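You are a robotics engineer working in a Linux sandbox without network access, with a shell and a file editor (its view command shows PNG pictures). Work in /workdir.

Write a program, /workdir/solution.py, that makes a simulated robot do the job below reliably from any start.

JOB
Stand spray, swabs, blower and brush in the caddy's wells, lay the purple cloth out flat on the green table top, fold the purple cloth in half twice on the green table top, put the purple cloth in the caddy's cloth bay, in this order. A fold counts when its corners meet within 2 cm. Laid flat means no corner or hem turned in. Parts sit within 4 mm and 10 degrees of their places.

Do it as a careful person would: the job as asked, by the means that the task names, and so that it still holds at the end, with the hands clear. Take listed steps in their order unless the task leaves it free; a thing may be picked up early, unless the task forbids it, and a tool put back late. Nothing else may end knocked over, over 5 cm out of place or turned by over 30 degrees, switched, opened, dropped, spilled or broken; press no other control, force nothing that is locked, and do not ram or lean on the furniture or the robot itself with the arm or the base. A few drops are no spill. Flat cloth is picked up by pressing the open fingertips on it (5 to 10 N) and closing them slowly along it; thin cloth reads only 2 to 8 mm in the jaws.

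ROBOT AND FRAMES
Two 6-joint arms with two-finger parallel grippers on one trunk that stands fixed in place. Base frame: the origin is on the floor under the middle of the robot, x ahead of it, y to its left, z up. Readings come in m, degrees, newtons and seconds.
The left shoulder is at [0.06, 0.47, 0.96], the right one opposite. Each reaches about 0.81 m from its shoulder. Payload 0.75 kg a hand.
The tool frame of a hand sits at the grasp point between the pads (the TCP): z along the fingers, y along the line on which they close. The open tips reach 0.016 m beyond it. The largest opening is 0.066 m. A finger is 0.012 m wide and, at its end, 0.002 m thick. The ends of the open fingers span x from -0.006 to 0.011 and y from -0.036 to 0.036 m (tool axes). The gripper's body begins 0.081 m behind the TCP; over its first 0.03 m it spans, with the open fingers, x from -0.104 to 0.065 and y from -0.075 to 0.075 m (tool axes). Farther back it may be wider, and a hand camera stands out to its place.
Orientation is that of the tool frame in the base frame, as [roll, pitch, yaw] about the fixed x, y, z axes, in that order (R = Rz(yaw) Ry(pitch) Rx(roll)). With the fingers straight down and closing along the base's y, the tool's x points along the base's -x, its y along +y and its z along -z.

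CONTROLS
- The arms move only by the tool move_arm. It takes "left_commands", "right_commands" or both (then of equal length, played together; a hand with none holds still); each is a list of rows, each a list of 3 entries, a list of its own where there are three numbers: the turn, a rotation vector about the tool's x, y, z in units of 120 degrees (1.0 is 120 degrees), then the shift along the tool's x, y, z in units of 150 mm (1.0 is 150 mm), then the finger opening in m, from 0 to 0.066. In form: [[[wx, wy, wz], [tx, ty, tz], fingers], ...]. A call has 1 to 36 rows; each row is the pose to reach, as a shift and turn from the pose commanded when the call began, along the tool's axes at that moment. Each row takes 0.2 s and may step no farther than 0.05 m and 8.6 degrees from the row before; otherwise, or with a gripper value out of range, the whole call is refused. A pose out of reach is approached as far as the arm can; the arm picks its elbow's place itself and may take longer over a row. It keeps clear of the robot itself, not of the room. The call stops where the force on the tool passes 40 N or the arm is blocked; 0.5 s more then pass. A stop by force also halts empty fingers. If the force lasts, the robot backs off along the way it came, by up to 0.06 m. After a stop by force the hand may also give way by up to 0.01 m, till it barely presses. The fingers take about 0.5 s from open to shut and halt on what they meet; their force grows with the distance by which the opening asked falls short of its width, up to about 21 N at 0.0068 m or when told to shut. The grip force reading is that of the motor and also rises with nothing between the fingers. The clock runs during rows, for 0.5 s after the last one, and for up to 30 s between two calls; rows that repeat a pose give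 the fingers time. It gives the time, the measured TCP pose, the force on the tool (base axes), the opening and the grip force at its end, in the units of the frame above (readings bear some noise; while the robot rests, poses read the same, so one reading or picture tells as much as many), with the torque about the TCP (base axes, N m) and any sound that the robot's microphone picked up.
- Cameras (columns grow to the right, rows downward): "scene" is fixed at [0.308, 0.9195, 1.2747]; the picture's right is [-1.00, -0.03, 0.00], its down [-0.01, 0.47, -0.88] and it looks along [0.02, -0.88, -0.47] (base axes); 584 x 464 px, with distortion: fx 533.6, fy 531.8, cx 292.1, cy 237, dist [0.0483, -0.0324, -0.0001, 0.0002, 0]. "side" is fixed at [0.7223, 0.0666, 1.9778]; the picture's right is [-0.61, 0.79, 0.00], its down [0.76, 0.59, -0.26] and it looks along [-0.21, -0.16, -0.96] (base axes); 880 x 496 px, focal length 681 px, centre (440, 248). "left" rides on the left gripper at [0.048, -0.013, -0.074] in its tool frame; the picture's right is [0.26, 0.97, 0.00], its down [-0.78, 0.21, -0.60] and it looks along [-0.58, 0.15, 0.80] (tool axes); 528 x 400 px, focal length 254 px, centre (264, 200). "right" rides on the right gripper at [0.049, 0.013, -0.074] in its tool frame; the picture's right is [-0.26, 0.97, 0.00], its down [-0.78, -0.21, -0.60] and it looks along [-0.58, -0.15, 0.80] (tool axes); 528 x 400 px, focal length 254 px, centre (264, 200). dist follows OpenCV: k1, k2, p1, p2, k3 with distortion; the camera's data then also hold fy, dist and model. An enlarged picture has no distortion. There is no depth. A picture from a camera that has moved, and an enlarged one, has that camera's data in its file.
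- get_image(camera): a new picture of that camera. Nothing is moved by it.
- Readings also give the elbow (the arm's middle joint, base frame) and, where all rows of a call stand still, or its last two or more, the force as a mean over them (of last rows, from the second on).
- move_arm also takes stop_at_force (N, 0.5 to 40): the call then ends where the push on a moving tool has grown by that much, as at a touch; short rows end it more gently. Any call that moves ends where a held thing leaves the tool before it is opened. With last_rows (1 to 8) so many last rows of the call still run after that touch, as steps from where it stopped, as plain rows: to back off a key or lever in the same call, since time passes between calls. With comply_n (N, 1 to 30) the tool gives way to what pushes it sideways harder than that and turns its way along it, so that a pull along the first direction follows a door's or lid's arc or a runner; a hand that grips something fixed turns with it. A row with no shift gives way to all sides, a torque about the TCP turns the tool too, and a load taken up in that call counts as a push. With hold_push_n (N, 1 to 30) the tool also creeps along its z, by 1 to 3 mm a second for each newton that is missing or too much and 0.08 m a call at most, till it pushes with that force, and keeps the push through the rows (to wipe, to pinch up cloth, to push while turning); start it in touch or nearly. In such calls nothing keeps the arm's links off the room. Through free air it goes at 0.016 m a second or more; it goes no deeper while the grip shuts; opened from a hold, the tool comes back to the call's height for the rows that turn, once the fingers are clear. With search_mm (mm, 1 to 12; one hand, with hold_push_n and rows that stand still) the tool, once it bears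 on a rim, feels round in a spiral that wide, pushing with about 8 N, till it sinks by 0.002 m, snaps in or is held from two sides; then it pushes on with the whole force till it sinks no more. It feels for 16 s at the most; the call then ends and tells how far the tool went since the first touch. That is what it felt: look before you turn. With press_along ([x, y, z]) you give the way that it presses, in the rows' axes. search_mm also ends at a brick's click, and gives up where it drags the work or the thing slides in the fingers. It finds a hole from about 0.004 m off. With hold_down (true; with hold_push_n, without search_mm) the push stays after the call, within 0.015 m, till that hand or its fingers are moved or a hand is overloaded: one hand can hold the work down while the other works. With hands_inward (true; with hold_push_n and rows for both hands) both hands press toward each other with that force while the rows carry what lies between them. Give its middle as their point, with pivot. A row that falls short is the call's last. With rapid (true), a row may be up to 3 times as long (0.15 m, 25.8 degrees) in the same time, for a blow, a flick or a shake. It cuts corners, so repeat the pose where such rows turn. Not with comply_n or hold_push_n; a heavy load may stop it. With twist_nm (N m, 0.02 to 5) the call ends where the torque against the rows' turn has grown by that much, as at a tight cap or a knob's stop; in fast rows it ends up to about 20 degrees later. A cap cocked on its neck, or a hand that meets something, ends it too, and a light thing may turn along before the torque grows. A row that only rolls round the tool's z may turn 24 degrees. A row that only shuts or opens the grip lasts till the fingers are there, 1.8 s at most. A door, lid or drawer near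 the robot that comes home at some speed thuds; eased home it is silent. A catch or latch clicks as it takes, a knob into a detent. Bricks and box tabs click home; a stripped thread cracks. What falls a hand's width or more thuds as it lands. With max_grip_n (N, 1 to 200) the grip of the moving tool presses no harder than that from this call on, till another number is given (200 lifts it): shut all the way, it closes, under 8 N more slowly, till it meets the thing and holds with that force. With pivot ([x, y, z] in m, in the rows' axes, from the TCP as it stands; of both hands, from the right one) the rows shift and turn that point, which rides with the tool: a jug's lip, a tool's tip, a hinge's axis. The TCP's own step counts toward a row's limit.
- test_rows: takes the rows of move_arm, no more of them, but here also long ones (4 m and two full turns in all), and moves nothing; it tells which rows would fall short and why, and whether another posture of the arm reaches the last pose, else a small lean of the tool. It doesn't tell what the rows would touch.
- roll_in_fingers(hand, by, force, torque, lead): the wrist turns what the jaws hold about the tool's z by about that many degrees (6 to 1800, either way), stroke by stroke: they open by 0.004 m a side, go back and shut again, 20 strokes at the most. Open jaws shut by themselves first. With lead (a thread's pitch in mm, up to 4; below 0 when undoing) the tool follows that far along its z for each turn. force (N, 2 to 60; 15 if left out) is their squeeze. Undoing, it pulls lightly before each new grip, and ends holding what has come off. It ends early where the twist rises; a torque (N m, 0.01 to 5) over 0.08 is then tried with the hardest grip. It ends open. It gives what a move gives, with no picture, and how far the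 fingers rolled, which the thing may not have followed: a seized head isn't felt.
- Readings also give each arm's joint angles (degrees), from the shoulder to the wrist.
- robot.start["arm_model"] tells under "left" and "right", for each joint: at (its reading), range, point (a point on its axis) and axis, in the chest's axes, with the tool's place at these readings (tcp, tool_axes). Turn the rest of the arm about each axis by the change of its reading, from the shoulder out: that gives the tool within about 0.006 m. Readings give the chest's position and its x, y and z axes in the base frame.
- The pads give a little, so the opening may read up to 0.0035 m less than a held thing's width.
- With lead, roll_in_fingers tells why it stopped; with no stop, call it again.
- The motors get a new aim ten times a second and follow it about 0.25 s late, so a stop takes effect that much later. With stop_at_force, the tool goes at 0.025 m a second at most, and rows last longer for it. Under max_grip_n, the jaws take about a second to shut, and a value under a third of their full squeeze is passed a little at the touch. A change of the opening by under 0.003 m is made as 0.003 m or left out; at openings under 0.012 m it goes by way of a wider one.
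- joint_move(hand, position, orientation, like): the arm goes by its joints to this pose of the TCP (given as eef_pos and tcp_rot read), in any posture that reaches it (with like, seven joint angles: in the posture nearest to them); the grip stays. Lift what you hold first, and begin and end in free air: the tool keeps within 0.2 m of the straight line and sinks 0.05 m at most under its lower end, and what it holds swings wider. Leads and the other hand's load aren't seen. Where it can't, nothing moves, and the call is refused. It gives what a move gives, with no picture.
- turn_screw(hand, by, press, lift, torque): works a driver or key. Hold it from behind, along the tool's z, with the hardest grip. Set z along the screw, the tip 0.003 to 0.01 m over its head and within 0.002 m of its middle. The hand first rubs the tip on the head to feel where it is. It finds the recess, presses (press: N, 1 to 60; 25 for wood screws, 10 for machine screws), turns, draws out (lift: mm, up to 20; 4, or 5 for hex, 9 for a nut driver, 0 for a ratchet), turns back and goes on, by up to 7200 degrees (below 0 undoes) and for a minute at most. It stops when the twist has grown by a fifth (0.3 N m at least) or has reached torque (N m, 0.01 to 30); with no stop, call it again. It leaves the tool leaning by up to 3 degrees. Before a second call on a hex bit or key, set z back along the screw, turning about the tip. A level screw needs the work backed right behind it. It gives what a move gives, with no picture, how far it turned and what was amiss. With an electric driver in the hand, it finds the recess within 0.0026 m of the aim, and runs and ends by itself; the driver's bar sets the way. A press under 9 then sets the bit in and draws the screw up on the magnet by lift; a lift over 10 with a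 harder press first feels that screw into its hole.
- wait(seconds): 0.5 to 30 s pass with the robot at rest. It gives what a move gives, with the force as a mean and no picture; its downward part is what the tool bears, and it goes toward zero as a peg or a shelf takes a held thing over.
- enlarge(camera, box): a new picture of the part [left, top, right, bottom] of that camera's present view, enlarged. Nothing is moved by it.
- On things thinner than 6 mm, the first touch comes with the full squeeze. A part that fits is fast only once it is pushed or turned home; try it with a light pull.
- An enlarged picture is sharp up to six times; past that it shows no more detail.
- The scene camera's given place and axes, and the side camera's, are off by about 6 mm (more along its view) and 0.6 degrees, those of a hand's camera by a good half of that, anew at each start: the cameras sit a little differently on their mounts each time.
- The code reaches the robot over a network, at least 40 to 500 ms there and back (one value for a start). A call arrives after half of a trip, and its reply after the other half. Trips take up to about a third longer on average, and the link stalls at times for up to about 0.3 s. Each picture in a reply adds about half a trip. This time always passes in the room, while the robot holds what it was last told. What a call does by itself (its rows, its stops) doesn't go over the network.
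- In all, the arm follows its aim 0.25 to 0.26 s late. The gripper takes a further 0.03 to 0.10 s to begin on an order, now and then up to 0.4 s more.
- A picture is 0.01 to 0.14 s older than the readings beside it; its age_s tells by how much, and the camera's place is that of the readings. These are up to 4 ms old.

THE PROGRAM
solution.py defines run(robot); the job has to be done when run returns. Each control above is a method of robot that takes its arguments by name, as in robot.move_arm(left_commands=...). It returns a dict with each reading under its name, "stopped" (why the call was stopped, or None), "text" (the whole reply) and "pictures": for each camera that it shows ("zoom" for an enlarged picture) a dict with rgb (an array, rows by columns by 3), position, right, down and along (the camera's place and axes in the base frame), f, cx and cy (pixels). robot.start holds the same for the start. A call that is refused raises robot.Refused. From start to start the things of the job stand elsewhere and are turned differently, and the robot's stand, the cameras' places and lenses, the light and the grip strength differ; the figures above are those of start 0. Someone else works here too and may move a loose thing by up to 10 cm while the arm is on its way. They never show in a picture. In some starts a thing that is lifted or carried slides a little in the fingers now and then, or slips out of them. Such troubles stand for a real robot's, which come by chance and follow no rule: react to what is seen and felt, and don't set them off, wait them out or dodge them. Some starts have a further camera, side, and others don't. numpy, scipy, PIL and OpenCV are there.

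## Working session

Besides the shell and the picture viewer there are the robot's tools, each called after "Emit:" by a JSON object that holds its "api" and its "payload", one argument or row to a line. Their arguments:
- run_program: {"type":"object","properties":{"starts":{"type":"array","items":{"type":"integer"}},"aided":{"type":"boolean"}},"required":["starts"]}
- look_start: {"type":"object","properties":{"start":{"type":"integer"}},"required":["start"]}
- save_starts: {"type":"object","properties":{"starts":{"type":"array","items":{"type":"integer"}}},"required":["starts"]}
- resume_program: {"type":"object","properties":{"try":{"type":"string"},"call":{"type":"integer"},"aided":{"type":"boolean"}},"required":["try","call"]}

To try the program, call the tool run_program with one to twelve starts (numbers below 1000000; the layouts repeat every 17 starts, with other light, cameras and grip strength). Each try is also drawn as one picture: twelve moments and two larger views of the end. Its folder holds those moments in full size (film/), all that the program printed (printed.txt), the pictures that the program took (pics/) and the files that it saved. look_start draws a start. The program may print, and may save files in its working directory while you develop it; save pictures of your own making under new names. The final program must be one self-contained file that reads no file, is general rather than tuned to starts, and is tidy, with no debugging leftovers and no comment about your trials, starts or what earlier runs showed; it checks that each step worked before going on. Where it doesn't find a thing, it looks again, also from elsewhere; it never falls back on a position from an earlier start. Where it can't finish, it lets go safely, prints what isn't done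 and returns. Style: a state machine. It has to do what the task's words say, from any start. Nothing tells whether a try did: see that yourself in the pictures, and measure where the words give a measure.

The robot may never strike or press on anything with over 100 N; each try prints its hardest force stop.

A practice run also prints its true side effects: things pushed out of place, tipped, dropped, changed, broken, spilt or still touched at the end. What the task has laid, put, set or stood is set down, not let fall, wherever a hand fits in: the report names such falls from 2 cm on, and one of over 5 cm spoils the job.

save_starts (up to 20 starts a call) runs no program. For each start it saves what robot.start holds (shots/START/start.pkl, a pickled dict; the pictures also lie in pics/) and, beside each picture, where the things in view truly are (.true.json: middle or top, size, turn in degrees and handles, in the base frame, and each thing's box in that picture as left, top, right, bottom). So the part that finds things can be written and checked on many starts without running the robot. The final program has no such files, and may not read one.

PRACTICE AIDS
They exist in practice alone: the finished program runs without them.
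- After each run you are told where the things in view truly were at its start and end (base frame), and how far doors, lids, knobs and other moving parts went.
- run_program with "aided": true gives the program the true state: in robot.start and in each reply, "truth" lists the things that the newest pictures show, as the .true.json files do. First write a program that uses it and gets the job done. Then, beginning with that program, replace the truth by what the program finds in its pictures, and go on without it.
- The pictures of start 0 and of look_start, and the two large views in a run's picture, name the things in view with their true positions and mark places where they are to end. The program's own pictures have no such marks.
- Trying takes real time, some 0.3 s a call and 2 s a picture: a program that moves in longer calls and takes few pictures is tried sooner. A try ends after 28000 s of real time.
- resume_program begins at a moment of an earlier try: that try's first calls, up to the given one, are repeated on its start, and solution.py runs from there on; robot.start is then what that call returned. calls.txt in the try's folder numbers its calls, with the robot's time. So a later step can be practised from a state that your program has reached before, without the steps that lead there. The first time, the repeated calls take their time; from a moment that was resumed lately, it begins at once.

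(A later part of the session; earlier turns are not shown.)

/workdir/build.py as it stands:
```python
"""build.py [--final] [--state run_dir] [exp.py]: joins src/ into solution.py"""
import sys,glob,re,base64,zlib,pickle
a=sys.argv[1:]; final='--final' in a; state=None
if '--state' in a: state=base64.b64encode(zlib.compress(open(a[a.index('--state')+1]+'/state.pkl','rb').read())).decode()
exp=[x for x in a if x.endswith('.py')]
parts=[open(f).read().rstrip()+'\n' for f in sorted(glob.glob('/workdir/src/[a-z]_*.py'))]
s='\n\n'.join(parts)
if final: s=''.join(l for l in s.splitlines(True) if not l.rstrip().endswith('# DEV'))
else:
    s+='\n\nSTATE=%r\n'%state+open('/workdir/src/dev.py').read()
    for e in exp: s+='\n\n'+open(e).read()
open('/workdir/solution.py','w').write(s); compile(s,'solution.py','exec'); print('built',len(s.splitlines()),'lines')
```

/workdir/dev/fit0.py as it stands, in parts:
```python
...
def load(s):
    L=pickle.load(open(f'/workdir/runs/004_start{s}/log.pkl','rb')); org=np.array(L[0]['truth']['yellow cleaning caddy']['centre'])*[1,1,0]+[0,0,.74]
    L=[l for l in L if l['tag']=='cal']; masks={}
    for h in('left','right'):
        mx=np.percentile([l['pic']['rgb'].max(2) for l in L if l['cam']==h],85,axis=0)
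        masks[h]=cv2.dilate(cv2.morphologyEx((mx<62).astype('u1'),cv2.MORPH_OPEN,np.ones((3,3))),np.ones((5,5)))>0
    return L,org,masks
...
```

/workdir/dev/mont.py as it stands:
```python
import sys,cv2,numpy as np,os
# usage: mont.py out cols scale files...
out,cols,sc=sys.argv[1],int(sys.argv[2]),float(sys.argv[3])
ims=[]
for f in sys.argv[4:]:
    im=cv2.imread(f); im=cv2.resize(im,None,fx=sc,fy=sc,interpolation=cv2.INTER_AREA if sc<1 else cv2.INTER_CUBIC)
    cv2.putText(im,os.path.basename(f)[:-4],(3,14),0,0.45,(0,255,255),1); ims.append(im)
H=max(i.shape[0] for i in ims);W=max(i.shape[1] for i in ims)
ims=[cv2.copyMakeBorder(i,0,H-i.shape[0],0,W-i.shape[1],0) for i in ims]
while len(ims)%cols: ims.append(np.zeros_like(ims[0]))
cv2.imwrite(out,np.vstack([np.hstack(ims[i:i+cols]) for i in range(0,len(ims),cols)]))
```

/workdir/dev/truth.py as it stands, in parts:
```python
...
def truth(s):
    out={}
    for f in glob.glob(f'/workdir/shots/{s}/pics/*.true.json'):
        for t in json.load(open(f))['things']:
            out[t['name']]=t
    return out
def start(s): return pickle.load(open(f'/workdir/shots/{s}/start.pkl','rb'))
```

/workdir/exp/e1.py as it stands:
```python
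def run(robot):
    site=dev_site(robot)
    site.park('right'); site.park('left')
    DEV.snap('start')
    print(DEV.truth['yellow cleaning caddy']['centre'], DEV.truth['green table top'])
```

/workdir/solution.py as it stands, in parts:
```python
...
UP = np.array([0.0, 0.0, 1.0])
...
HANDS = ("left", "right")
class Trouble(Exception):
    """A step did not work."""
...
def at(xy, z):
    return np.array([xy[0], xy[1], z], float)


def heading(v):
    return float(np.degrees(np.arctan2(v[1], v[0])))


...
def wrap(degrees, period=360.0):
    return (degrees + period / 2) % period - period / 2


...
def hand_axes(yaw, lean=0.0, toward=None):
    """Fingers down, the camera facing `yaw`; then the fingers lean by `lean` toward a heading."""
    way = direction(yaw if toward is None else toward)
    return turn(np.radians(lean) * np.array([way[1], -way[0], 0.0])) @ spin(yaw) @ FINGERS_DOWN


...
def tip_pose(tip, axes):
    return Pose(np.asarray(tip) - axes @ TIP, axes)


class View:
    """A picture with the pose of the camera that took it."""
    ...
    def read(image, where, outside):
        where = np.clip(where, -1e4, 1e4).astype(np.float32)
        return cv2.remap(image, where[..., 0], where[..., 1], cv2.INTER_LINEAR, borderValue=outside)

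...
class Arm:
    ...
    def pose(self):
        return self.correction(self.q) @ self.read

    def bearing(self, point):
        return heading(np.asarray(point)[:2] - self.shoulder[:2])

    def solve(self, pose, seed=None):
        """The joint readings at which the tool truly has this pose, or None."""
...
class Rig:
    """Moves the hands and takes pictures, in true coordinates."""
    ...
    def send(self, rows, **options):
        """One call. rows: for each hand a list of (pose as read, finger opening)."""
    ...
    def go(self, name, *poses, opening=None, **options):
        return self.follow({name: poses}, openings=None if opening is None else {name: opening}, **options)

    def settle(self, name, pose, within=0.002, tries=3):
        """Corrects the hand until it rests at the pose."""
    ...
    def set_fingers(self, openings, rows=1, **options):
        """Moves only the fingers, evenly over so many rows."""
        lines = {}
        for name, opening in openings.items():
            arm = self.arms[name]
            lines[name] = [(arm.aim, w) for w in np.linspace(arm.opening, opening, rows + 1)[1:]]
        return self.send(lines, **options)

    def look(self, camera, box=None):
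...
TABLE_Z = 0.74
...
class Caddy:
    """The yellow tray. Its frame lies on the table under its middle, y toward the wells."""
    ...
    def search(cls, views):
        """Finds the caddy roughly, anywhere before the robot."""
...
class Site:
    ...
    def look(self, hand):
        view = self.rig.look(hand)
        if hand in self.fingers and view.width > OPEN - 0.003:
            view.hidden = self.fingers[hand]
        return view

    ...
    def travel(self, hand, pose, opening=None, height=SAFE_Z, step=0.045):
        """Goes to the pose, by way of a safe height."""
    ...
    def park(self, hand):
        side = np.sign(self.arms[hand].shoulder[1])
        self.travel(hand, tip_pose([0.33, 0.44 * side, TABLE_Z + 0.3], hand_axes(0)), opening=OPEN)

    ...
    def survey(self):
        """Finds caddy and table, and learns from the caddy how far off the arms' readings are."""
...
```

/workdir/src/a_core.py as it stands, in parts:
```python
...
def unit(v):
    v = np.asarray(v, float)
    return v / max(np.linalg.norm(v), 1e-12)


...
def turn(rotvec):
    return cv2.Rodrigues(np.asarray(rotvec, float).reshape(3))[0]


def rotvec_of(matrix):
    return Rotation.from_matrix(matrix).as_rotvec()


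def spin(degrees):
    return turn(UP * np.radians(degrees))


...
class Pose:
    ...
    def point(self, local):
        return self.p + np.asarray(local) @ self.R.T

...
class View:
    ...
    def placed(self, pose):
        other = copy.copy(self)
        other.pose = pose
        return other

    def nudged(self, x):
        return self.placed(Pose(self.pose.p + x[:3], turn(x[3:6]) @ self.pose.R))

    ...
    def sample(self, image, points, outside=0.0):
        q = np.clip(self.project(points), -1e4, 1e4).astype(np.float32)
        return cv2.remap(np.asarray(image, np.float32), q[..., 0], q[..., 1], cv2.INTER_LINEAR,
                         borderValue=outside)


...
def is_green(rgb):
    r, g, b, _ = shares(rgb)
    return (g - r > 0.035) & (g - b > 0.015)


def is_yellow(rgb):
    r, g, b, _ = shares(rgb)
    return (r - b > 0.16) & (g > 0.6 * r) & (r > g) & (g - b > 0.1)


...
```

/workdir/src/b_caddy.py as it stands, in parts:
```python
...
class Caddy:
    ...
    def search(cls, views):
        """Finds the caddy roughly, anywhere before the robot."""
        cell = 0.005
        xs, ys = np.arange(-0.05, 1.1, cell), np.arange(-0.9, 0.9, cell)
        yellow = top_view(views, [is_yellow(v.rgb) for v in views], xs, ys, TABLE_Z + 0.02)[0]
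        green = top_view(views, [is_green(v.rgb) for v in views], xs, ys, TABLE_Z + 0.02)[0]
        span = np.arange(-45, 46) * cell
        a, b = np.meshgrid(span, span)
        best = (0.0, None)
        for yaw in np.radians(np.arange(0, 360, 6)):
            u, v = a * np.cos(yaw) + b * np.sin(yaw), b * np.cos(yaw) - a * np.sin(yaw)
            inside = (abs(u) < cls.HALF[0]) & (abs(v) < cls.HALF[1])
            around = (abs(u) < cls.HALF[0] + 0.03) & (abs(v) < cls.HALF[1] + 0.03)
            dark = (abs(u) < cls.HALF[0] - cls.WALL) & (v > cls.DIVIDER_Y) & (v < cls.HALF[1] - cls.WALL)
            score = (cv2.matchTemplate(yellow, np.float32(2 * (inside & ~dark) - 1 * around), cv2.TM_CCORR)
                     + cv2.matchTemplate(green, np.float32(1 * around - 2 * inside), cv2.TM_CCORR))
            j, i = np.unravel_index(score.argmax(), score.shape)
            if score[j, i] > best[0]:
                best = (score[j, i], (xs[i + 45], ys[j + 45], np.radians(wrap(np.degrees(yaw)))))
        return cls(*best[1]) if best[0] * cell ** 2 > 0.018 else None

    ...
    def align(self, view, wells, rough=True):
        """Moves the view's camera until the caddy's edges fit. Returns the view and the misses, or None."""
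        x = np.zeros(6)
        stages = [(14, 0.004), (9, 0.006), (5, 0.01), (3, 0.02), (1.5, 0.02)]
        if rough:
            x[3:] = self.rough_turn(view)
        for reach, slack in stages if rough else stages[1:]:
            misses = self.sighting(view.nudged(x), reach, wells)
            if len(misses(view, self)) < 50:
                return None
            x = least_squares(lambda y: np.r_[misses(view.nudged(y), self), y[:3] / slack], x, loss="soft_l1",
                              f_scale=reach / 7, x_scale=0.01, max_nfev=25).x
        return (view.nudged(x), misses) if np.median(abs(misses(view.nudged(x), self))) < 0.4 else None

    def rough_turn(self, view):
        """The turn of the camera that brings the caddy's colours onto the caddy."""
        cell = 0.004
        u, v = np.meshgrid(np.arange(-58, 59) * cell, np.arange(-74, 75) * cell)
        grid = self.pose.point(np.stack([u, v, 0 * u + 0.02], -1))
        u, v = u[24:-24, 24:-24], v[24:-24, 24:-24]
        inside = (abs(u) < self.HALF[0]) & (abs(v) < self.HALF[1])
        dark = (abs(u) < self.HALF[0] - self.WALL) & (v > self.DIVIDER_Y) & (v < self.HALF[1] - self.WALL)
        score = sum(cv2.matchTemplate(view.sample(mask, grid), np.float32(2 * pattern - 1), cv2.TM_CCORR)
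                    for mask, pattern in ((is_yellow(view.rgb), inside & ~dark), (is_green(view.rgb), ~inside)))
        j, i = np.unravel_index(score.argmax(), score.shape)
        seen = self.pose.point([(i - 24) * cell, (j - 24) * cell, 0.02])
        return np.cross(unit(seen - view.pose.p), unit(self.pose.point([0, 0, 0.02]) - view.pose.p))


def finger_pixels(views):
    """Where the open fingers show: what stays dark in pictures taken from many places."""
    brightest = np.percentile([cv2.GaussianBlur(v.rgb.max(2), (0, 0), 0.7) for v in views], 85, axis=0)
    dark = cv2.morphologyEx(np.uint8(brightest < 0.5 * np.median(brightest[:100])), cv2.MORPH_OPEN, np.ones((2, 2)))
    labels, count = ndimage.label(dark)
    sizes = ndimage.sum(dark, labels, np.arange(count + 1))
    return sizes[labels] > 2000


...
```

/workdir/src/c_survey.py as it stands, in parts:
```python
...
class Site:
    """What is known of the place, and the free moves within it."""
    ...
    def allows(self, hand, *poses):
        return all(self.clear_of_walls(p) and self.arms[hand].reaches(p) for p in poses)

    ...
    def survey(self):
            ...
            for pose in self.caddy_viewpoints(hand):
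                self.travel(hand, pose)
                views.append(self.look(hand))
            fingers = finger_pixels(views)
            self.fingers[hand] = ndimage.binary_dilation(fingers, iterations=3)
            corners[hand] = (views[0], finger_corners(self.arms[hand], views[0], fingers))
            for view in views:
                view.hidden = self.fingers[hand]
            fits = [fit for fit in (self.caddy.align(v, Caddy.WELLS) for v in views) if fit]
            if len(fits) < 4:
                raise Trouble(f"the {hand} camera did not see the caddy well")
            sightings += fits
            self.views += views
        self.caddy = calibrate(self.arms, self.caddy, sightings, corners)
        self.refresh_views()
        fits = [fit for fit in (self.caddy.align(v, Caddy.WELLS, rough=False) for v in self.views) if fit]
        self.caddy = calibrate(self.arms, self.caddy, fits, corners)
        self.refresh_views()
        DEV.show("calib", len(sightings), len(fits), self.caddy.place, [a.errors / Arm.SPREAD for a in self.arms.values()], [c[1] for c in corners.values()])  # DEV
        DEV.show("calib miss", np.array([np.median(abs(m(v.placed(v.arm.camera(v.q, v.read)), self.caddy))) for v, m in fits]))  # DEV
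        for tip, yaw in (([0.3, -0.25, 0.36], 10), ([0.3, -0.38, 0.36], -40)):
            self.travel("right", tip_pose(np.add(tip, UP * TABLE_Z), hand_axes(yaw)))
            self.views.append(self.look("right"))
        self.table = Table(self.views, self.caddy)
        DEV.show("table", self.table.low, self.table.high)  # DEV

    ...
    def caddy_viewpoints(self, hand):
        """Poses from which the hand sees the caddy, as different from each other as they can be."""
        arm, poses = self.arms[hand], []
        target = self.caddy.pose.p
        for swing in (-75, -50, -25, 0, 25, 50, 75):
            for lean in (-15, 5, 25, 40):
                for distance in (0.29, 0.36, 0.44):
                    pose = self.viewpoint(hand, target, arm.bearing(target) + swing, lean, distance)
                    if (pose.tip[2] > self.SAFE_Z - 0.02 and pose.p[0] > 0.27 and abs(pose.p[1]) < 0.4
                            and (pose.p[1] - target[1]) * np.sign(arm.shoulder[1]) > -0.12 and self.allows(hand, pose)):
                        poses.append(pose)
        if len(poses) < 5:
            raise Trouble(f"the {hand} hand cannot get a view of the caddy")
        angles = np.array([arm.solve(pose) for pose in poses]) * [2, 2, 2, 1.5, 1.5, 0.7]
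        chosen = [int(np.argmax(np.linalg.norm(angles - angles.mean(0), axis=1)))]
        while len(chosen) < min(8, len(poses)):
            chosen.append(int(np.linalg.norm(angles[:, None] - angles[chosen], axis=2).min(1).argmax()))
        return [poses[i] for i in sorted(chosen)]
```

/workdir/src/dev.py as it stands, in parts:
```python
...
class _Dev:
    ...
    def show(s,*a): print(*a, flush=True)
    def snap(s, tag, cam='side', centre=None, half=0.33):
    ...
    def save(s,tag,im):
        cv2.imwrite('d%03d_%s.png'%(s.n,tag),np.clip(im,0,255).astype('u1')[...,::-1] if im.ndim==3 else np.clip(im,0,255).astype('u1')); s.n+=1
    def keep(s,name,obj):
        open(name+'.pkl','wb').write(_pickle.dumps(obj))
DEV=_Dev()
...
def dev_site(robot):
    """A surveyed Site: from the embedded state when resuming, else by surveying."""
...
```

```bash
cd /workdir; python3 - <<'E'
s=open('src/c_survey.py').read()
s=s.replace("""                            and (pose.p[1] - target[1]) * np.sign(arm.shoulder[1]) > -0.12 and self.allows(hand, pose)):""","""                            and pose.p[1] * np.sign(arm.shoulder[1]) > -0.12 and self.allows(hand, pose)):""")
s=s.replace("for distance in (0.29, 0.36, 0.44):","for distance in (0.29, 0.35, 0.42, 0.5):").replace("for swing in (-75, -50, -25, 0, 25, 50, 75):","for swing in range(-80, 81, 20):").replace("for lean in (-15, 5, 25, 40):","for lean in (-15, 0, 15, 30, 45):")
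open('src/c_survey.py','w').write(s)
E
python3 build.py exp/e1.py
python3 - <<'E'
import sys,glob,time; sys.path.insert(0,'/workdir'); sys.path.insert(0,'/workdir/dev')
from solution import *; from truth import *
for s in sorted(int(p.split('/')[-1]) for p in glob.glob('/workdir/shots/*')):
    d=start(s); t=time.time(); c=Caddy.search([View(d['pictures'][h]) for h in HANDS]); T=truth(s)['yellow cleaning caddy']['centre']
    class R: start=d
    site=Site(Rig(R)); site.caddy=c
    print(s, None if c is None else ((c.place-[T[0],T[1],0]).round(3), [len(site.caddy_viewpoints(h)) for h in HANDS]), round(time.time()-t,1), end=' | ')
    if s in(0,14):
        for h in HANDS:
            for p in site.caddy_viewpoints(h): print('\n',h,p.p.round(2),np.degrees(site.arms[h].solve(p)).round(),end='')
E
```

```text
built 785 lines
0 (array([-0.01 ,  0.02 ,  0.105]), [8, 8]) 0.4 | 
 left [0.61 0.37 0.94] [   0.   56.   28.   29.  105. -103.]
 left [0.52 0.3  0.93] [ 16.  23.  84.  13.  64. -57.]
 left [0.5  0.27 1.07] [ 24.  28.  49.  -0. 104. -24.]
 left [0.43 0.35 0.94] [  8.  -2. 122.  30.  40. -60.]
 left [0.3  0.36 1.04] [ 24. -38. 131.   3.  57.  -6.]
 left [0.37 0.19 0.94] [ 56.   8. 109. -34.  56.  85.]
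 left [0.29 0.07 1.04] [ 72.  23.  66. -29.  97. 101.]
 left [0.54 0.23 1.01] [ 21.  47.  28.  15. 109.  77.]
 right [0.4  0.1  0.94] [ 63.  54.  32. -15.  68.  30.]
 right [0.36 0.07 0.99] [ 66.  38.  52. -16.  65.  34.]
 right [0.45 0.06 0.94] [54. 46. 46.  1. 58. -2.]
 right [ 0.39 -0.03  1.04] [53. 18. 74.  1. 58. -2.]
 right [ 0.35 -0.09  0.96] [ 53.   4. 117.   6.  14.  -7.]
 right [ 0.48 -0.07  1.04] [ 38.  29.  57.  18.  71. -39.]
 right [ 0.46 -0.13  0.96] [ 29.  17.  99.  50.  41. -78.]
 right [ 0.58 -0.14  0.96] [ 19.  49.  43.  44.  78. -81.]1 (array([-0.   , -0.015,  0.105]), [8, 8]) 0.4 | 2 (array([-0.005, -0.005, -0.105]), [8, 8]) 0.4 | 3 (array([-0.005, -0.01 ,  0.   ]), [8, 8]) 0.4 | 4 (array([ 0.01 , -0.01 , -0.105]), [8, 8]) 0.4 | 5 (array([ 0.02 ,  0.025, -0.105]), [8, 8]) 0.4 | 6 (array([ 0.015,  0.01 , -0.105]), [8, 8]) 0.4 | 7 (array([ 0.01 , -0.1  , -2.932]), [8, 8]) 0.4 | 8 (array([-0.03 ,  0.015,  0.105]), [8, 8]) 0.4 | 9 (array([-0.01 ,  0.02 ,  0.105]), [8, 8]) 0.4 | 10 (array([-0.   ,  0.01 , -0.105]), [8, 8]) 0.4 | 11 (array([-0.03, -0.01,  0.  ]), [8, 8]) 0.4 | 12 (array([ 0.005,  0.01 , -0.105]), [8, 8]) 0.4 | 13 (array([-0.04 ,  0.015,  0.105]), [8, 8]) 0.4 | 14 (array([-0.015,  0.015,  0.   ]), [8, 8]) 0.4 | 
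 left [0.39 0.18 0.95] [ 48.  20.  85. -14.  79. -68.]
 left [0.39 0.19 1.16] [ 47.  26.  35. -17. 122. -81.]
 left [0.48 0.35 0.94] [   4.   26.   81.   27.   87. -120.]
 left [0.31 0.36 0.94] [  6. -24. 143.  33.  47. -73.]
 left [0.27 0.31 1.04] [ 36. -28. 122.   1.  71.  -4.]
 left [0.3  0.25 1.15] [ 43.  -4.  78.   0. 106.  24.]
 left [0.39 0.22 1.16] [ 30.  18.  48.  16. 118.  78.]
 left [0.31 0.16 0.93] [ 58.  14.  99. -16.  70. 105.]
 right [0.32 0.04 0.94] [63. 26. 81.  1. 43. -2.]
 right [ 0.27 -0.06  1.04] [62.  1. 97.  1. 52. -3.]
 right [0.38 0.03 0.94] [ 52.  33.  70.  20.  53. -41.]
 right [ 0.37 -0.08  1.04] [ 44.  12.  83.  21.  63. -46.]
 right [ 0.36 -0.15  0.96] [ 32.   5. 116.  55.  43. -89.]
 right [0.44 0.04 0.94] [ 45.  55.  29.  26.  80. -60.]
 right [ 0.47 -0.07  1.04] [ 35.  40.  38.  28.  90. -66.]
 right [ 0.49 -0.13  0.96] [ 23.  33.  73.  47.  73. -95.]15 (array([ 0.005,  0.03 , -0.105]), [8, 8]) 0.4 | 16 (array([-0.05 , -0.015,  0.   ]), [8, 8]) 0.4 | 17 (array([-0.01 ,  0.03 ,  0.105]), [8, 8]) 0.4 | 18 (array([ 0.01 , -0.01 ,  0.105]), [8, 8]) 0.4 | 19 (array([-0.005,  0.   , -0.105]), [8, 8]) 0.4 | 20 (array([-0.01, -0.01,  0.  ]), [8, 8]) 0.4 | 21 (array([-0.   ,  0.005, -0.105]), [8, 8]) 0.4 | 22 (array([ 0.015,  0.01 , -0.105]), [8, 8]) 0.4 | 23 (array([ 0.015,  0.01 , -0.105]), [8, 8]) 0.4 | 24 (array([ 0.015,  0.02 , -0.105]), [8, 8]) 0.4 | 25 (array([-0.035,  0.01 ,  0.105]), [8, 8]) 0.4 | 26 (array([-0.   ,  0.02 ,  0.105]), [8, 8]) 0.4 | 27 (array([ 0.01 ,  0.01 , -0.105]), [8, 8]) 0.4 | 28 (array([-0.025, -0.005,  0.   ]), [8, 8]) 0.4 | 29 (array([ 0.005,  0.01 , -0.105]), [8, 8]) 0.4 | 30 (array([-0.03 ,  0.   ,  0.105]), [8, 8]) 0.4 | 31 (array([-0.01 ,  0.015,  0.105]), [8, 8]) 0.4 | 32 (array([ 0.01 ,  0.02 , -0.105]), [8,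 8]) 0.4 | 33 (array([-0.045, -0.02 ,  0.   ]), [8, 8]) 0.4 | 1001 (array([ 0.015,  0.025, -0.105]), [8, 8]) 0.4 | 2002 (array([-0.03 ,  0.   ,  0.105]), [8, 8]) 0.4 | 30003 (array([ 0.005,  0.025, -0.105]), [8, 8]) 0.4 | 400004 (array([-0.  , -0.01,  0.  ]), [8, 8]) 0.4 | 500005 (array([-0.   , -0.01 ,  0.105]), [8, 8]) 0.4 | 987654 (array([ 0.025,  0.005, -0.105]), [8, 8]) 0.4 | 
```

```bash
cd /workdir; python3 - <<'E'
s=open('src/b_caddy.py').read()
old=s[s.index("    def rough_turn(self, view):"):s.index("def finger_pixels")]
new='''    def rough_fit(self, view):
        """The shift and turn of the camera that bring the caddy's colours onto the caddy."""
        cell = 0.004
        u, v = np.meshgrid(np.arange(-58, 59) * cell, np.arange(-74, 75) * cell)
        grid = np.stack([u, v, 0 * u + 0.02], -1)
        u, v = u[24:-24, 24:-24], v[24:-24, 24:-24]
        inside = (abs(u) < self.HALF[0]) & (abs(v) < self.HALF[1])
        dark = (abs(u) < self.HALF[0] - self.WALL) & (v > self.DIVIDER_Y) & (v < self.HALF[1] - self.WALL)
        colours = ((is_yellow(view.rgb), inside & ~dark), (is_green(view.rgb), ~inside))
        middle, best = self.pose.point([0, 0, 0.02]), (-np.inf, None)
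        for yaw in range(-12, 13, 3):
            eye = view.placed(Pose(middle + spin(yaw) @ (view.pose.p - middle), spin(yaw) @ view.pose.R))
            score = sum(cv2.matchTemplate(eye.sample(mask, self.pose.point(grid)), np.float32(2 * pattern - 1),
                                          cv2.TM_CCORR) for mask, pattern in colours)
            j, i = np.unravel_index(score.argmax(), score.shape)
            if score[j, i] > best[0]:
                seen = self.pose.point([(i - 24) * cell, (j - 24) * cell, 0.02])
                swing = turn(np.cross(unit(seen - eye.pose.p), unit(middle - eye.pose.p)))
                best = (score[j, i], np.r_[eye.pose.p - view.pose.p, rotvec_of(swing @ spin(yaw))])
        return best[1]


'''
s=s.replace(old,new)
s=s.replace("""        x = np.zeros(6)
        stages = [(14, 0.004), (9, 0.006), (5, 0.01), (3, 0.02), (1.5, 0.02)]
        if rough:
            x[3:] = self.rough_turn(view)
""","""        view, x = view.nudged(self.rough_fit(view)) if rough else view, np.zeros(6)
        stages = [(14, 0.004), (9, 0.006), (5, 0.01), (3, 0.02), (1.5, 0.02)]
""")
s=s.replace("np.radians(np.arange(0, 360, 6))","np.radians(np.arange(0, 360, 4))")
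open('src/b_caddy.py','w').write(s)
s=open('src/c_survey.py').read()
s=s.replace("""            fits = [fit for fit in (self.caddy.align(v, Caddy.WELLS) for v in views) if fit]
""","""            if hand == "left":
                self.caddy = Caddy.search(views) or self.caddy
            fits = [fit for fit in (self.caddy.align(v, Caddy.WELLS) for v in views) if fit]
""")
s=s.replace("""            self.views += views
""","""            self.views += views
            DEV.keep("views_" + hand, views)  # DEV
""")
open('src/c_survey.py','w').write(s)
E
python3 build.py exp/e1.py
```

```text
built 793 lines
```

Emit:
{"api": "run_program", "payload": {
  "starts": [7,8],
  "aided": true
}}

```text
start 7: the program crashed; ended at 23 s after 17 calls; force stops 0; side effects: none; picture: runs/005_start7/film.png
truly, at the start (base frame, m): blue spray bottle middle [0.285, 0.325, 0.79], turned -148.0 degrees; white swab pot middle [0.269, 0.172, 0.777], turned -81.0 degrees; red dust blower middle [0.289, 0.252, 0.794], turned -107.0 degrees; dusting brush middle [0.397, -0.101, 0.793], turned 140.0 degrees; purple cloth middle [0.426, -0.286, 0.757], its own corners [[0.453, -0.18, 0.741], [0.405, -0.267, 0.74], [0.349, -0.389, 0.741], [0.497, -0.272, 0.741]], 21% lying open; green table top top [0.486, -0.108, 0.74], turned 90.0 degrees; caddy's cloth bay top [0.45, 0.126, 0.744], turned -90.0 degrees; yellow cleaning caddy middle [0.45, 0.19, 0.753], turned -90.0 degrees
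truly, at the end (base frame, m): blue spray bottle middle [0.285, 0.325, 0.79], turned -148.0 degrees; white swab pot middle [0.269, 0.172, 0.777], turned -81.0 degrees; red dust blower middle [0.289, 0.252, 0.794], turned -107.0 degrees; dusting brush middle [0.397, -0.101, 0.793], turned 140.0 degrees; purple cloth middle [0.426, -0.286, 0.757], its own corners [[0.453, -0.18, 0.741], [0.405, -0.267, 0.74], [0.349, -0.389, 0.741], [0.497, -0.272, 0.741]], 21% lying open; green table top top [0.486, -0.108, 0.74], turned 90.0 degrees; caddy's cloth bay top [0.45, 0.126, 0.744], turned -90.0 degrees; yellow cleaning caddy middle [0.45, 0.19, 0.753], turned -90.0 degrees
Traceback (most recent call last):
  File "solution.py", line 790, in run
    site=dev_site(robot)
  File "solution.py", line 774, in dev_site
    site=Site(Rig(robot)); site.survey(); DEV.keep('state',dev_state(site))
                           ~~~~~~~~~~~^^
  File "solution.py", line 686, in survey
    DEV.keep("views_" + hand, views)  # DEV
    ~~~~~~~~^^^^^^^^^^^^^^^^^^^^^^^^
  File "solution.py", line 763, in keep
    open(name+'.pkl','wb').write(_pickle.dumps(obj))
                                 ~~~~~~~~~~~~~^^^^^
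_pickle.PicklingError: Can't pickle <class '<run_path>.View'>: import of module '<run_path>' failed

start 8: the program crashed; ended at 24 s after 17 calls; force stops 0; side effects: none; picture: runs/005_start8/film.png
truly, at the start (base frame, m): blue spray bottle middle [0.382, 0.226, 0.79], turned 176.0 degrees; white swab pot middle [0.383, 0.048, 0.777], turned -91.0 degrees; red dust blower middle [0.388, 0.308, 0.794], turned 49.0 degrees; dusting brush middle [0.436, -0.126, 0.793], turned -31.0 degrees; purple cloth middle [0.645, -0.292, 0.754], its own corners [[0.637, -0.18, 0.741], [0.604, -0.265, 0.741], [0.595, -0.412, 0.741], [0.7, -0.298, 0.742]], 27% lying open; green table top top [0.586, -0.158, 0.74], turned 90.0 degrees; caddy's cloth bay top [0.55, 0.076, 0.744], turned -90.0 degrees; yellow cleaning caddy middle [0.55, 0.14, 0.753], turned -90.0 degrees
truly, at the end (base frame, m): blue spray bottle middle [0.382, 0.226, 0.79], turned 176.0 degrees; white swab pot middle [0.383, 0.048, 0.777], turned -91.0 degrees; red dust blower middle [0.388, 0.308, 0.794], turned 49.0 degrees; dusting brush middle [0.436, -0.126, 0.793], turned -31.0 degrees; purple cloth middle [0.645, -0.292, 0.754], its own corners [[0.637, -0.18, 0.741], [0.604, -0.265, 0.741], [0.595, -0.412, 0.741], [0.7, -0.298, 0.742]], 27% lying open; green table top top [0.586, -0.158, 0.74], turned 90.0 degrees; caddy's cloth bay top [0.55, 0.076, 0.744], turned -90.0 degrees; yellow cleaning caddy middle [0.55, 0.14, 0.753], turned -90.0 degrees
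Traceback (most recent call last):
  File "solution.py", line 790, in run
    site=dev_site(robot)
  File "solution.py", line 774, in dev_site
    site=Site(Rig(robot)); site.survey(); DEV.keep('state',dev_state(site))
                           ~~~~~~~~~~~^^
  File "solution.py", line 686, in survey
    DEV.keep("views_" + hand, views)  # DEV
    ~~~~~~~~^^^^^^^^^^^^^^^^^^^^^^^^
  File "solution.py", line 763, in keep
    open(name+'.pkl','wb').write(_pickle.dumps(obj))
                                 ~~~~~~~~~~~~~^^^^^
_pickle.PicklingError: Can't pickle <class '<run_path>.View'>: import of module '<run_path>' failed
```

```bash
cd /workdir; python3 - <<'E'
s=open('src/c_survey.py').read()
s=s.replace("""            DEV.keep("views_" + hand, views)  # DEV
""","")
s=s.replace("""        DEV.show("table",""","""        [DEV.view("survey", v) for v in self.views]  # DEV
        DEV.show("table",""")
open('src/c_survey.py','w').write(s)
s=open('src/dev.py').read()
s=s.replace("    def keep(s,name,obj):","""    def view(s,tag,v,**extra):
        d=dict(png=cv2.imencode('.png',v.rgb)[1],p=v.pose.p,R=v.pose.R,f=v.f,centre=v.centre,hidden=np.packbits(v.hidden),truth=dict(s.truth),**extra)
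        if hasattr(v,'hand'): d.update(hp=v.hand.p,hR=v.hand.R,q=v.q,width=v.width,arm=v.arm.name,rp=v.read.p,rR=v.read.R)
        s.t+=1; s.keep('v%03d_%s'%(s.t,tag),d)
    def keep(s,name,obj):""")
s+='''def load_view(path):
    d=_pickle.load(open(path,'rb')); v=View.__new__(View); v.rgb=cv2.imdecode(d['png'],1); v.pose=Pose(d['p'],d['R']); v.f=d['f']; v.centre=d['centre']
    H,W=v.rgb.shape[:2]; v.hidden=np.unpackbits(d['hidden'])[:H*W].reshape(H,W)>0; v.d=d
    if 'hp' in d: v.hand=Pose(d['hp'],d['hR']); v.q=d['q']; v.width=d['width']; v.read=Pose(d['rp'],d['rR'])
    return v
'''
open('src/dev.py','w').write(s)
E
python3 build.py exp/e1.py
```

```text
built 802 lines
```

Emit:
{"api": "run_program", "payload": {
  "starts": [7,8],
  "aided": true
}}

```text
start 7: the program ran to its end; ended at 64 s after 41 calls; force stops 0; side effects: none; picture: runs/006_start7/film.png
truly, at the start (base frame, m): blue spray bottle middle [0.285, 0.325, 0.79], turned -148.0 degrees; white swab pot middle [0.269, 0.172, 0.777], turned -81.0 degrees; red dust blower middle [0.289, 0.252, 0.794], turned -107.0 degrees; dusting brush middle [0.397, -0.101, 0.793], turned 140.0 degrees; purple cloth middle [0.426, -0.286, 0.757], its own corners [[0.453, -0.18, 0.741], [0.405, -0.267, 0.74], [0.349, -0.389, 0.741], [0.497, -0.272, 0.741]], 21% lying open; green table top top [0.486, -0.108, 0.74], turned 90.0 degrees; caddy's cloth bay top [0.45, 0.126, 0.744], turned -90.0 degrees; yellow cleaning caddy middle [0.45, 0.19, 0.753], turned -90.0 degrees
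truly, at the end (base frame, m): blue spray bottle middle [0.285, 0.325, 0.79], turned -148.0 degrees; white swab pot middle [0.269, 0.172, 0.777], turned -81.0 degrees; red dust blower middle [0.289, 0.252, 0.794], turned -107.0 degrees; dusting brush middle [0.397, -0.101, 0.793], turned 140.0 degrees; purple cloth middle [0.426, -0.286, 0.757], its own corners [[0.453, -0.18, 0.741], [0.405, -0.267, 0.74], [0.349, -0.389, 0.741], [0.497, -0.272, 0.741]], 21% lying open; green table top top [0.486, -0.108, 0.74], turned 90.0 degrees; caddy's cloth bay top [0.45, 0.126, 0.744], turned -90.0 degrees; yellow cleaning caddy middle [0.45, 0.19, 0.753], turned -90.0 degrees
calib 16 16 [ 0.4538  0.1832 -0.0125] [array([-0.2173,  0.0018,  0.1498,  2.0602, -1.2635,  0.9763, -0.0633, -0.4283, -0.2322,  0.4767, -1.0324,  0.0085, -0.1617,  0.8811, -0.0053,  0.0027]), array([-0.2492,  0.0209,  0.0337, -1.2982,  1.1041, -1.0337,  0.0252,  0.1157, -0.1081,  0.2032, -0.5247,  0.6868,  1.4211,  1.7903,  0.4675,  0.2387])] [array([[193., 131.],
       [357., 171.]]), array([[178., 165.],
       [355., 120.]])]
calib miss [0.1512 0.1526 0.1787 0.173  0.1702 0.1307 0.1473 0.1383 0.0892 0.1098 0.1803 0.1536 0.0912 0.1942 0.1343 0.1593]
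table [ 0.228 -0.648] [0.744 0.416]
  snap 0 start [[0.453, -0.18, 0.741], [0.405, -0.267, 0.74], [0.349, -0.389, 0.741], [0.497, -0.272, 0.741]] 0.21 0.798 {}
[0.45, 0.19, 0.753] {'name': 'green table top', 'top': [0.486, -0.108, 0.74], 'size': [1.056, 0.503], 'yaw': 90.0}

start 8: the program ran to its end; ended at 64 s after 41 calls; force stops 0; side effects: none; picture: runs/006_start8/film.png
truly, at the start (base frame, m): blue spray bottle middle [0.382, 0.226, 0.79], turned 176.0 degrees; white swab pot middle [0.383, 0.048, 0.777], turned -91.0 degrees; red dust blower middle [0.388, 0.308, 0.794], turned 49.0 degrees; dusting brush middle [0.436, -0.126, 0.793], turned -31.0 degrees; purple cloth middle [0.645, -0.292, 0.754], its own corners [[0.637, -0.18, 0.741], [0.604, -0.265, 0.741], [0.595, -0.412, 0.741], [0.7, -0.298, 0.742]], 27% lying open; green table top top [0.586, -0.158, 0.74], turned 90.0 degrees; caddy's cloth bay top [0.55, 0.076, 0.744], turned -90.0 degrees; yellow cleaning caddy middle [0.55, 0.14, 0.753], turned -90.0 degrees
truly, at the end (base frame, m): blue spray bottle middle [0.382, 0.226, 0.79], turned 176.0 degrees; white swab pot middle [0.383, 0.048, 0.777], turned -91.0 degrees; red dust blower middle [0.388, 0.308, 0.794], turned 49.0 degrees; dusting brush middle [0.436, -0.126, 0.793], turned -31.0 degrees; purple cloth middle [0.645, -0.292, 0.754], its own corners [[0.637, -0.18, 0.741], [0.604, -0.265, 0.741], [0.595, -0.412, 0.741], [0.7, -0.298, 0.742]], 27% lying open; green table top top [0.586, -0.158, 0.74], turned 90.0 degrees; caddy's cloth bay top [0.55, 0.076, 0.744], turned -90.0 degrees
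calib 16 16 [ 0.5517  0.1359 -0.0095] [array([ 1.5364, -0.2561, -0.0769, -3.0022, -0.886 , -1.4465,  0.2234, -0.0239,  0.7245,  0.1343,  0.6538, -0.1254, -1.6003,  1.0846, -1.0716, -0.5909]), array([-0.3995, -0.1456,  0.2354,  0.3429,  0.5543, -0.1423,  0.0896, -0.3807, -0.3217, -0.0034, -0.6007, -0.5896, -0.0683,  0.4885,  0.0235,  0.3311])] [array([[182., 135.],
       [339., 173.]]), array([[188., 175.],
       [355., 133.]])]
calib miss [0.1915 0.2115 0.2425 0.318  0.1584 0.1913 0.1918 0.1795 0.1311 0.1079 0.1032 0.1034 0.1006 0.1006 0.1651 0.1523]
table [ 0.32  -0.708] [0.848 0.372]
  snap 0 start [[0.637, -0.18, 0.741], [0.604, -0.265, 0.741], [0.595, -0.412, 0.741], [0.7, -0.298, 0.742]] 0.27 0.793 {}
[0.55, 0.14, 0.753] {'name': 'green table top', 'top': [0.586, -0.158, 0.74], 'size': [1.056, 0.503], 'yaw': 90.0}
```

```bash
cd /workdir
cat > exp/common.py <<'E'
def mine(site,p):
    c=DEV.truth['yellow cleaning caddy']['centre'] if 'yellow cleaning caddy' in DEV.truth else CADDY_TRUE
    return site.caddy.pose.point(np.array(p)-[c[0],c[1],.74])
def corners(site): return mine(site,DEV.truth['purple cloth']['own_corners'])
def best_axes(site,hand,tip,close=None,leans=(0,10,20,30,40,46)):
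    arm=site.arms[hand]; b=arm.bearing(tip)
    for lean in leans:
        yaws=[b] if close is None else sorted([close+90,close-90],key=lambda y:abs(wrap(y-b)))
        for yaw in yaws:
            for sg in (1,-1):
                R=hand_axes(yaw,lean*sg)
                if sg<0 and lean>20: continue
                if site.allows(hand,tip_pose(tip-UP*.01,R),tip_pose(tip+UP*.05,R)): return R
    raise Trouble('no axes')
def pinch(site,hand,xy,R,w=0.03,push=6,rows=6,tag=None):
    rig=site.rig; arm=site.arms[hand]
    above=tip_pose(at(xy,TABLE_Z+.05),R); site.travel(hand,above,opening=w,height=TABLE_Z+.12)
    low=tip_pose(at(xy,TABLE_Z+.007),R); rig.go(hand,low,step=.02); rig.settle(hand,low)
    r=rig.send({hand:[(arm.aim,w)]*5},hold_push_n=push,press_along=(-UP@arm.aim.R).tolist())
    print('pressed',arm.pose.tip,arm.force,r['stopped'],[l for l in r['text'].split('\n') if not l.startswith(('left_','right_','chest'))])
    if tag: DEV.save(tag+'_pre',rig.look(hand).rgb)
    r=rig.set_fingers({hand:0},rows=rows,hold_push_n=push,press_along=(-UP@arm.aim.R).tolist())
    print('shut',arm.pose.tip,arm.force,arm.width,r[hand+'_finger_force'],r['stopped'],r['time_s'])
    rig.go(hand,tip_pose(at(xy,TABLE_Z+.05),R),step=.02)
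    print('lift',arm.pose.tip,arm.force,arm.width,rig.reply[hand+'_finger_force'],rig.reply['stopped'])
    if tag: DEV.save(tag+'_post',rig.look(hand).rgb)
E
cat > exp/e2.py <<'E'
def run(robot):
    site=dev_site(robot); rig=site.rig
    site.park('right'); DEV.snap('start'); C=corners(site); print(C)
    mid=mine(site,DEV.truth['purple cloth']['centre'])
    c=C[2]; d=unit((mid-c)[:2]); g=c[:2]+d*.02
    R=best_axes(site,'right',at(g,TABLE_Z),heading(d)+90)
    pinch(site,'right',g,R,w=.025,tag='p')
    DEV.snap('pinched')
    rig.go('right',tip_pose([.45,-.25,TABLE_Z+.25],R),step=.03); DEV.snap('lift25'); DEV.snap('lift25','scene')
    rig.go('right',tip_pose([.42,-.25,TABLE_Z+.45],hand_axes(20,60)),step=.03); robot.wait(seconds=1); DEV.snap('lift45','scene'); print(site.arms['right'].pose.tip,site.arms['right'].width)
    rig.go('right',tip_pose([.58,-.12,TABLE_Z+.38],hand_axes(20,60)),step=.03)
    rig.go('right',tip_pose([.50,-.28,TABLE_Z+.17],hand_axes(20,20)),tip_pose([.37,-.5,TABLE_Z+.03],hand_axes(20,0)),step=.03); DEV.snap('drag')
    rig.set_fingers({'right':.04}); site.park('right'); DEV.snap('rel'); DEV.snap('rel','scene')
E
python3 build.py exp/common.py exp/e2.py
cat > dev/show.sh <<'E'
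#!/bin/bash
# show.sh run_dir cols scale [glob]
python3 /workdir/dev/mont.py /workdir/dev/m.png $2 $3 $(ls /workdir/runs/$1/${4:-d*}.png)
E
chmod +x dev/show.sh
```

```text
built 838 lines
```

Emit:
{"api": "run_program", "payload": {
  "starts": [3],
  "aided": true
}}

```text
start 3: the program ran to its end; ended at 85 s after 62 calls; force stops 0; side effects: none; picture: runs/007_start3/film.png
truly, at the start (base frame, m): blue spray bottle middle [0.345, 0.308, 0.79], turned 56.0 degrees; white swab pot middle [0.314, 0.147, 0.777], turned -174.0 degrees; red dust blower middle [0.334, 0.236, 0.794], turned -68.0 degrees; dusting brush middle [0.306, 0.041, 0.793], turned -149.0 degrees; purple cloth middle [0.588, -0.215, 0.753], its own corners [[0.579, -0.1, 0.75], [0.541, -0.179, 0.741], [0.562, -0.341, 0.741], [0.681, -0.206, 0.741]], 24% lying open; green table top top [0.536, -0.108, 0.74], turned 90.0 degrees; caddy's cloth bay top [0.5, 0.126, 0.744], turned -90.0 degrees; yellow cleaning caddy middle [0.5, 0.19, 0.753], turned -90.0 degrees
truly, at the end (base frame, m): blue spray bottle middle [0.345, 0.308, 0.79], turned 56.0 degrees; white swab pot middle [0.314, 0.147, 0.777], turned -174.0 degrees; red dust blower middle [0.334, 0.236, 0.794], turned -68.0 degrees; dusting brush middle [0.306, 0.041, 0.793], turned -149.0 degrees; purple cloth middle [0.587, -0.216, 0.753], its own corners [[0.579, -0.1, 0.749], [0.541, -0.179, 0.741], [0.553, -0.339, 0.741], [0.681, -0.206, 0.741]], 25% lying open; green table top top [0.536, -0.108, 0.74], turned 90.0 degrees; caddy's cloth bay top [0.5, 0.126, 0.744], turned -90.0 degrees; yellow cleaning caddy middle [0.5, 0.19, 0.753], turned -90.0 degrees
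calib 16 16 [ 0.4977  0.1925 -0.001 ] [array([ 0.1607, -0.1455,  0.1053, -1.1127,  0.9734, -0.071 ,  0.1454, -0.3696,  0.2993,  0.5236,  0.6917, -0.2987, -1.9232,  0.2235,  0.0835,  0.0278]), array([-0.3864, -0.1857,  0.2394,  1.7513,  0.1103,  0.7017,  0.1121, -0.5246, -0.1155,  0.1396,  0.7004, -0.4616,  0.1717,  0.3752, -0.0787,  0.505 ])] [array([[180., 135.],
       [337., 173.]]), array([[174., 174.],
       [343., 131.]])]
calib miss [0.094  0.1722 0.2003 0.1729 0.2051 0.1321 0.1705 0.2545 0.1233 0.1681 0.2129 0.1385 0.1463 0.1861 0.1425 0.2069]
table [ 0.276 -0.644] [0.796 0.424]
  snap 0 start [[0.579, -0.1, 0.75], [0.541, -0.179, 0.741], [0.562, -0.341, 0.741], [0.681, -0.206, 0.741]] 0.24 0.79 {}
[[ 0.5765 -0.0976  0.75  ]
 [ 0.5384 -0.1766  0.741 ]
 [ 0.5592 -0.3386  0.741 ]
 [ 0.6783 -0.2037  0.741 ]]
pressed [ 0.5659 -0.318   0.7421] [-3.4 -0.2 10.1] None ['time_s: 59.0', "right joints allow a turn about the tool's z of: [230.0, -110.0]"]
shut [ 0.5668 -0.3182  0.7423] [ 0.9 -0.2  9.2] 0.0 1.6 None 65.7
lift [ 0.5545 -0.3213  0.769 ] [-5.4 -1.5  0.5] 0.0 0.1 stopped in row 3 (right hand): the held thing left the tool; the commanded pose is now the measured one
  snap 3 pinched [[0.579, -0.1, 0.749], [0.541, -0.179, 0.741], [0.553, -0.339, 0.741], [0.681, -0.206, 0.741]] 0.25 0.789 {}
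  snap 4 lift25 [[0.579, -0.1, 0.749], [0.541, -0.179, 0.741], [0.553, -0.339, 0.741], [0.681, -0.206, 0.741]] 0.25 0.789 {}
  snap 5 lift25 [[0.579, -0.1, 0.749], [0.541, -0.179, 0.741], [0.553, -0.339, 0.741], [0.681, -0.206, 0.741]] 0.25 0.789 {}
  snap 6 lift45 [[0.579, -0.1, 0.749], [0.541, -0.179, 0.741], [0.553, -0.339, 0.741], [0.681, -0.206, 0.741]] 0.25 0.789 {}
[ 0.4185 -0.2504  1.1877] 0.0
  snap 7 drag [[0.579, -0.1, 0.749], [0.541, -0.179, 0.741], [0.553, -0.339, 0.741], [0.681, -0.206, 0.741]] 0.25 0.789 {}
  snap 8 rel [[0.579, -0.1, 0.749], [0.541, -0.179, 0.741], [0.553, -0.339, 0.741], [0.681, -0.206, 0.741]] 0.25 0.789 {}
  snap 9 rel [[0.579, -0.1, 0.749], [0.541, -0.179, 0.741], [0.553, -0.339, 0.741], [0.681, -0.206, 0.741]] 0.25 0.789 {}
```

```bash
cd /workdir; dev/show.sh 007_start3 4 0.9 'd00[0-3]*'; sed -n 40,50p runs/007_start3/calls.txt
```

```text
40 52.0 s enlarge
41 55.5 s move_arm
42 56.7 s move_arm
43 57.5 s move_arm
44 59.0 s move_arm
45 59.1 s get_image
46 65.7 s move_arm
47 67.5 s move_arm
48 67.5 s get_image
49 67.7 s enlarge
50 70.2 s move_arm
```

View /workdir/dev/m.png

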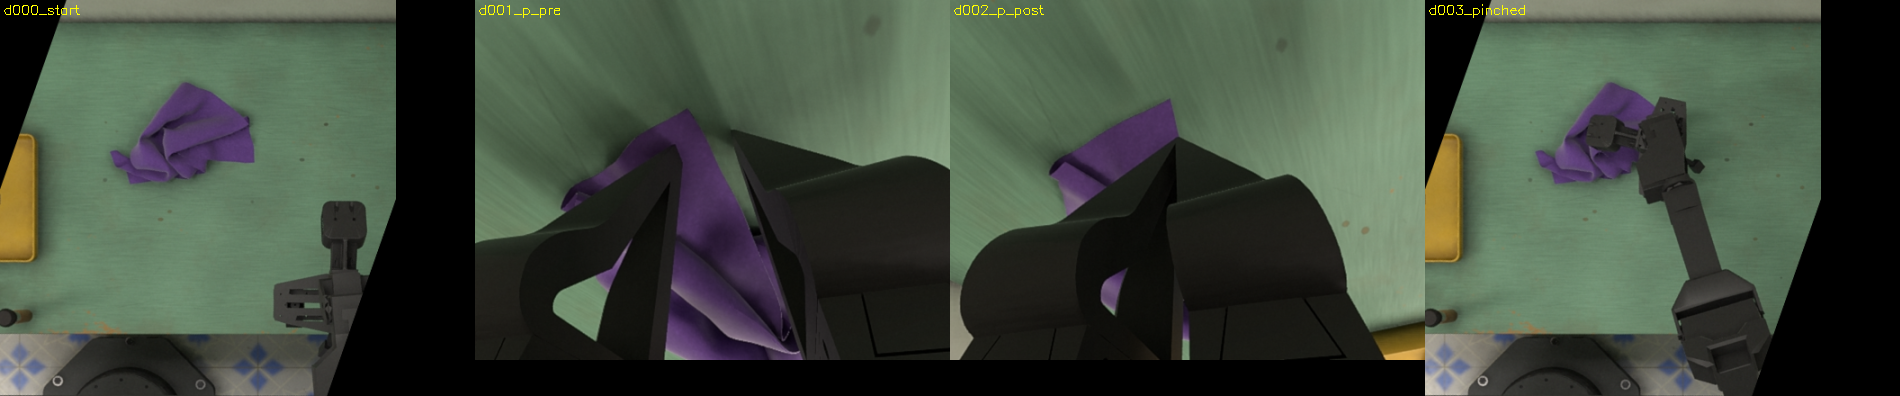

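```bash
cd /workdir; sed -i 's/c=C\[2\]; d=unit((mid-c)\[:2\]); g=c\[:2\]+d\*.02/c=C[2]; d=direction(48); g=c[:2]+d*.027/; s/site.park(.right.); DEV.snap(.start.)/DEV.snap("start")/; s/w=.025,tag/w=.025,rows=2,tag/' exp/e2.py; sed -i '1i CADDY_TRUE=[0.5,0.19]' exp/e2.py; python3 build.py --state runs/007_start3 exp/common.py exp/e2.py
```

```text
built 839 lines
```

Emit:
{"api": "resume_program", "payload": {
  "try": "007_start3",
  "call": 39,
  "aided": true
}}

```text
start 3: the program ran to its end; ended at 81 s after 25 calls; force stops 0; side effects: none; picture: runs/008_start3/film.png
truly, at the start (base frame, m): blue spray bottle middle [0.345, 0.308, 0.79], turned 56.0 degrees; white swab pot middle [0.314, 0.147, 0.777], turned -174.0 degrees; red dust blower middle [0.334, 0.236, 0.794], turned -68.0 degrees; dusting brush middle [0.306, 0.041, 0.793], turned -149.0 degrees; purple cloth middle [0.588, -0.215, 0.753], its own corners [[0.579, -0.1, 0.75], [0.541, -0.179, 0.741], [0.562, -0.341, 0.741], [0.681, -0.206, 0.741]], 24% lying open; green table top top [0.536, -0.108, 0.74], turned 90.0 degrees; caddy's cloth bay top [0.5, 0.126, 0.744], turned -90.0 degrees; yellow cleaning caddy middle [0.5, 0.19, 0.753], turned -90.0 degrees
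truly, at the end (base frame, m): blue spray bottle middle [0.345, 0.308, 0.79], turned 56.0 degrees; white swab pot middle [0.314, 0.147, 0.777], turned -174.0 degrees; red dust blower middle [0.334, 0.236, 0.794], turned -68.0 degrees; dusting brush middle [0.306, 0.041, 0.793], turned -149.0 degrees; purple cloth middle [0.482, -0.337, 0.753], its own corners [[0.521, -0.174, 0.741], [0.485, -0.309, 0.74], [0.357, -0.514, 0.749], [0.46, -0.372, 0.74]], 27% lying open; green table top top [0.536, -0.108, 0.74], turned 90.0 degrees; caddy's cloth bay top [0.5, 0.126, 0.744], turned -90.0 degrees; yellow cleaning caddy middle [0.5, 0.19, 0.753], turned -90.0 degrees
  snap 0 start [[0.579, -0.1, 0.75], [0.541, -0.179, 0.741], [0.562, -0.341, 0.741], [0.681, -0.206, 0.741]] 0.24 0.79 {}
[[ 0.5765 -0.0976  0.75  ]
 [ 0.5384 -0.1766  0.741 ]
 [ 0.5592 -0.3386  0.741 ]
 [ 0.6783 -0.2037  0.741 ]]
pressed [ 0.5782 -0.3165  0.7426] [-3.  -1.7  5.6] None ['time_s: 60.0', "right joints allow a turn about the tool's z of: [200.0, -140.0]"]
shut [ 0.5802 -0.315   0.7423] [-3.  -0.8  7. ] 0.0017 30.8 None 62.1
lift [ 0.5676 -0.3196  0.7692] [ 0.7 -0.2 -3.6] 0.0017 30.7 None
  snap 3 pinched [[0.579, -0.101, 0.749], [0.541, -0.179, 0.741], [0.555, -0.342, 0.776], [0.681, -0.206, 0.741]] 0.25 0.789 {}
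  snap 4 lift25 [[0.606, -0.17, 0.745], [0.519, -0.168, 0.741], [0.436, -0.274, 0.979], [0.508, -0.309, 0.742]] 0.16 0.979 {}
  snap 5 lift25 [[0.606, -0.17, 0.745], [0.518, -0.168, 0.741], [0.436, -0.274, 0.979], [0.508, -0.309, 0.742]] 0.16 0.979 {}
  snap 6 lift45 [[0.446, -0.227, 0.787], [0.421, -0.289, 0.921], [0.405, -0.257, 1.164], [0.385, -0.24, 0.921]] 0.09 1.195 {}
[ 0.4203 -0.2499  1.1817] 0.0017
  snap 7 drag [[0.521, -0.174, 0.741], [0.485, -0.309, 0.741], [0.349, -0.506, 0.774], [0.46, -0.373, 0.74]] 0.27 0.789 {}
  snap 8 rel [[0.521, -0.174, 0.741], [0.485, -0.309, 0.74], [0.357, -0.514, 0.749], [0.46, -0.372, 0.74]] 0.27 0.788 {}
  snap 9 rel [[0.521, -0.174, 0.741], [0.485, -0.309, 0.74], [0.357, -0.514, 0.749], [0.46, -0.372, 0.74]] 0.27 0.788 {}
```

```bash
cd /workdir; dev/show.sh 008_start3 4 0.9 'd00[1-9]*'
```

```text
(no output)
```

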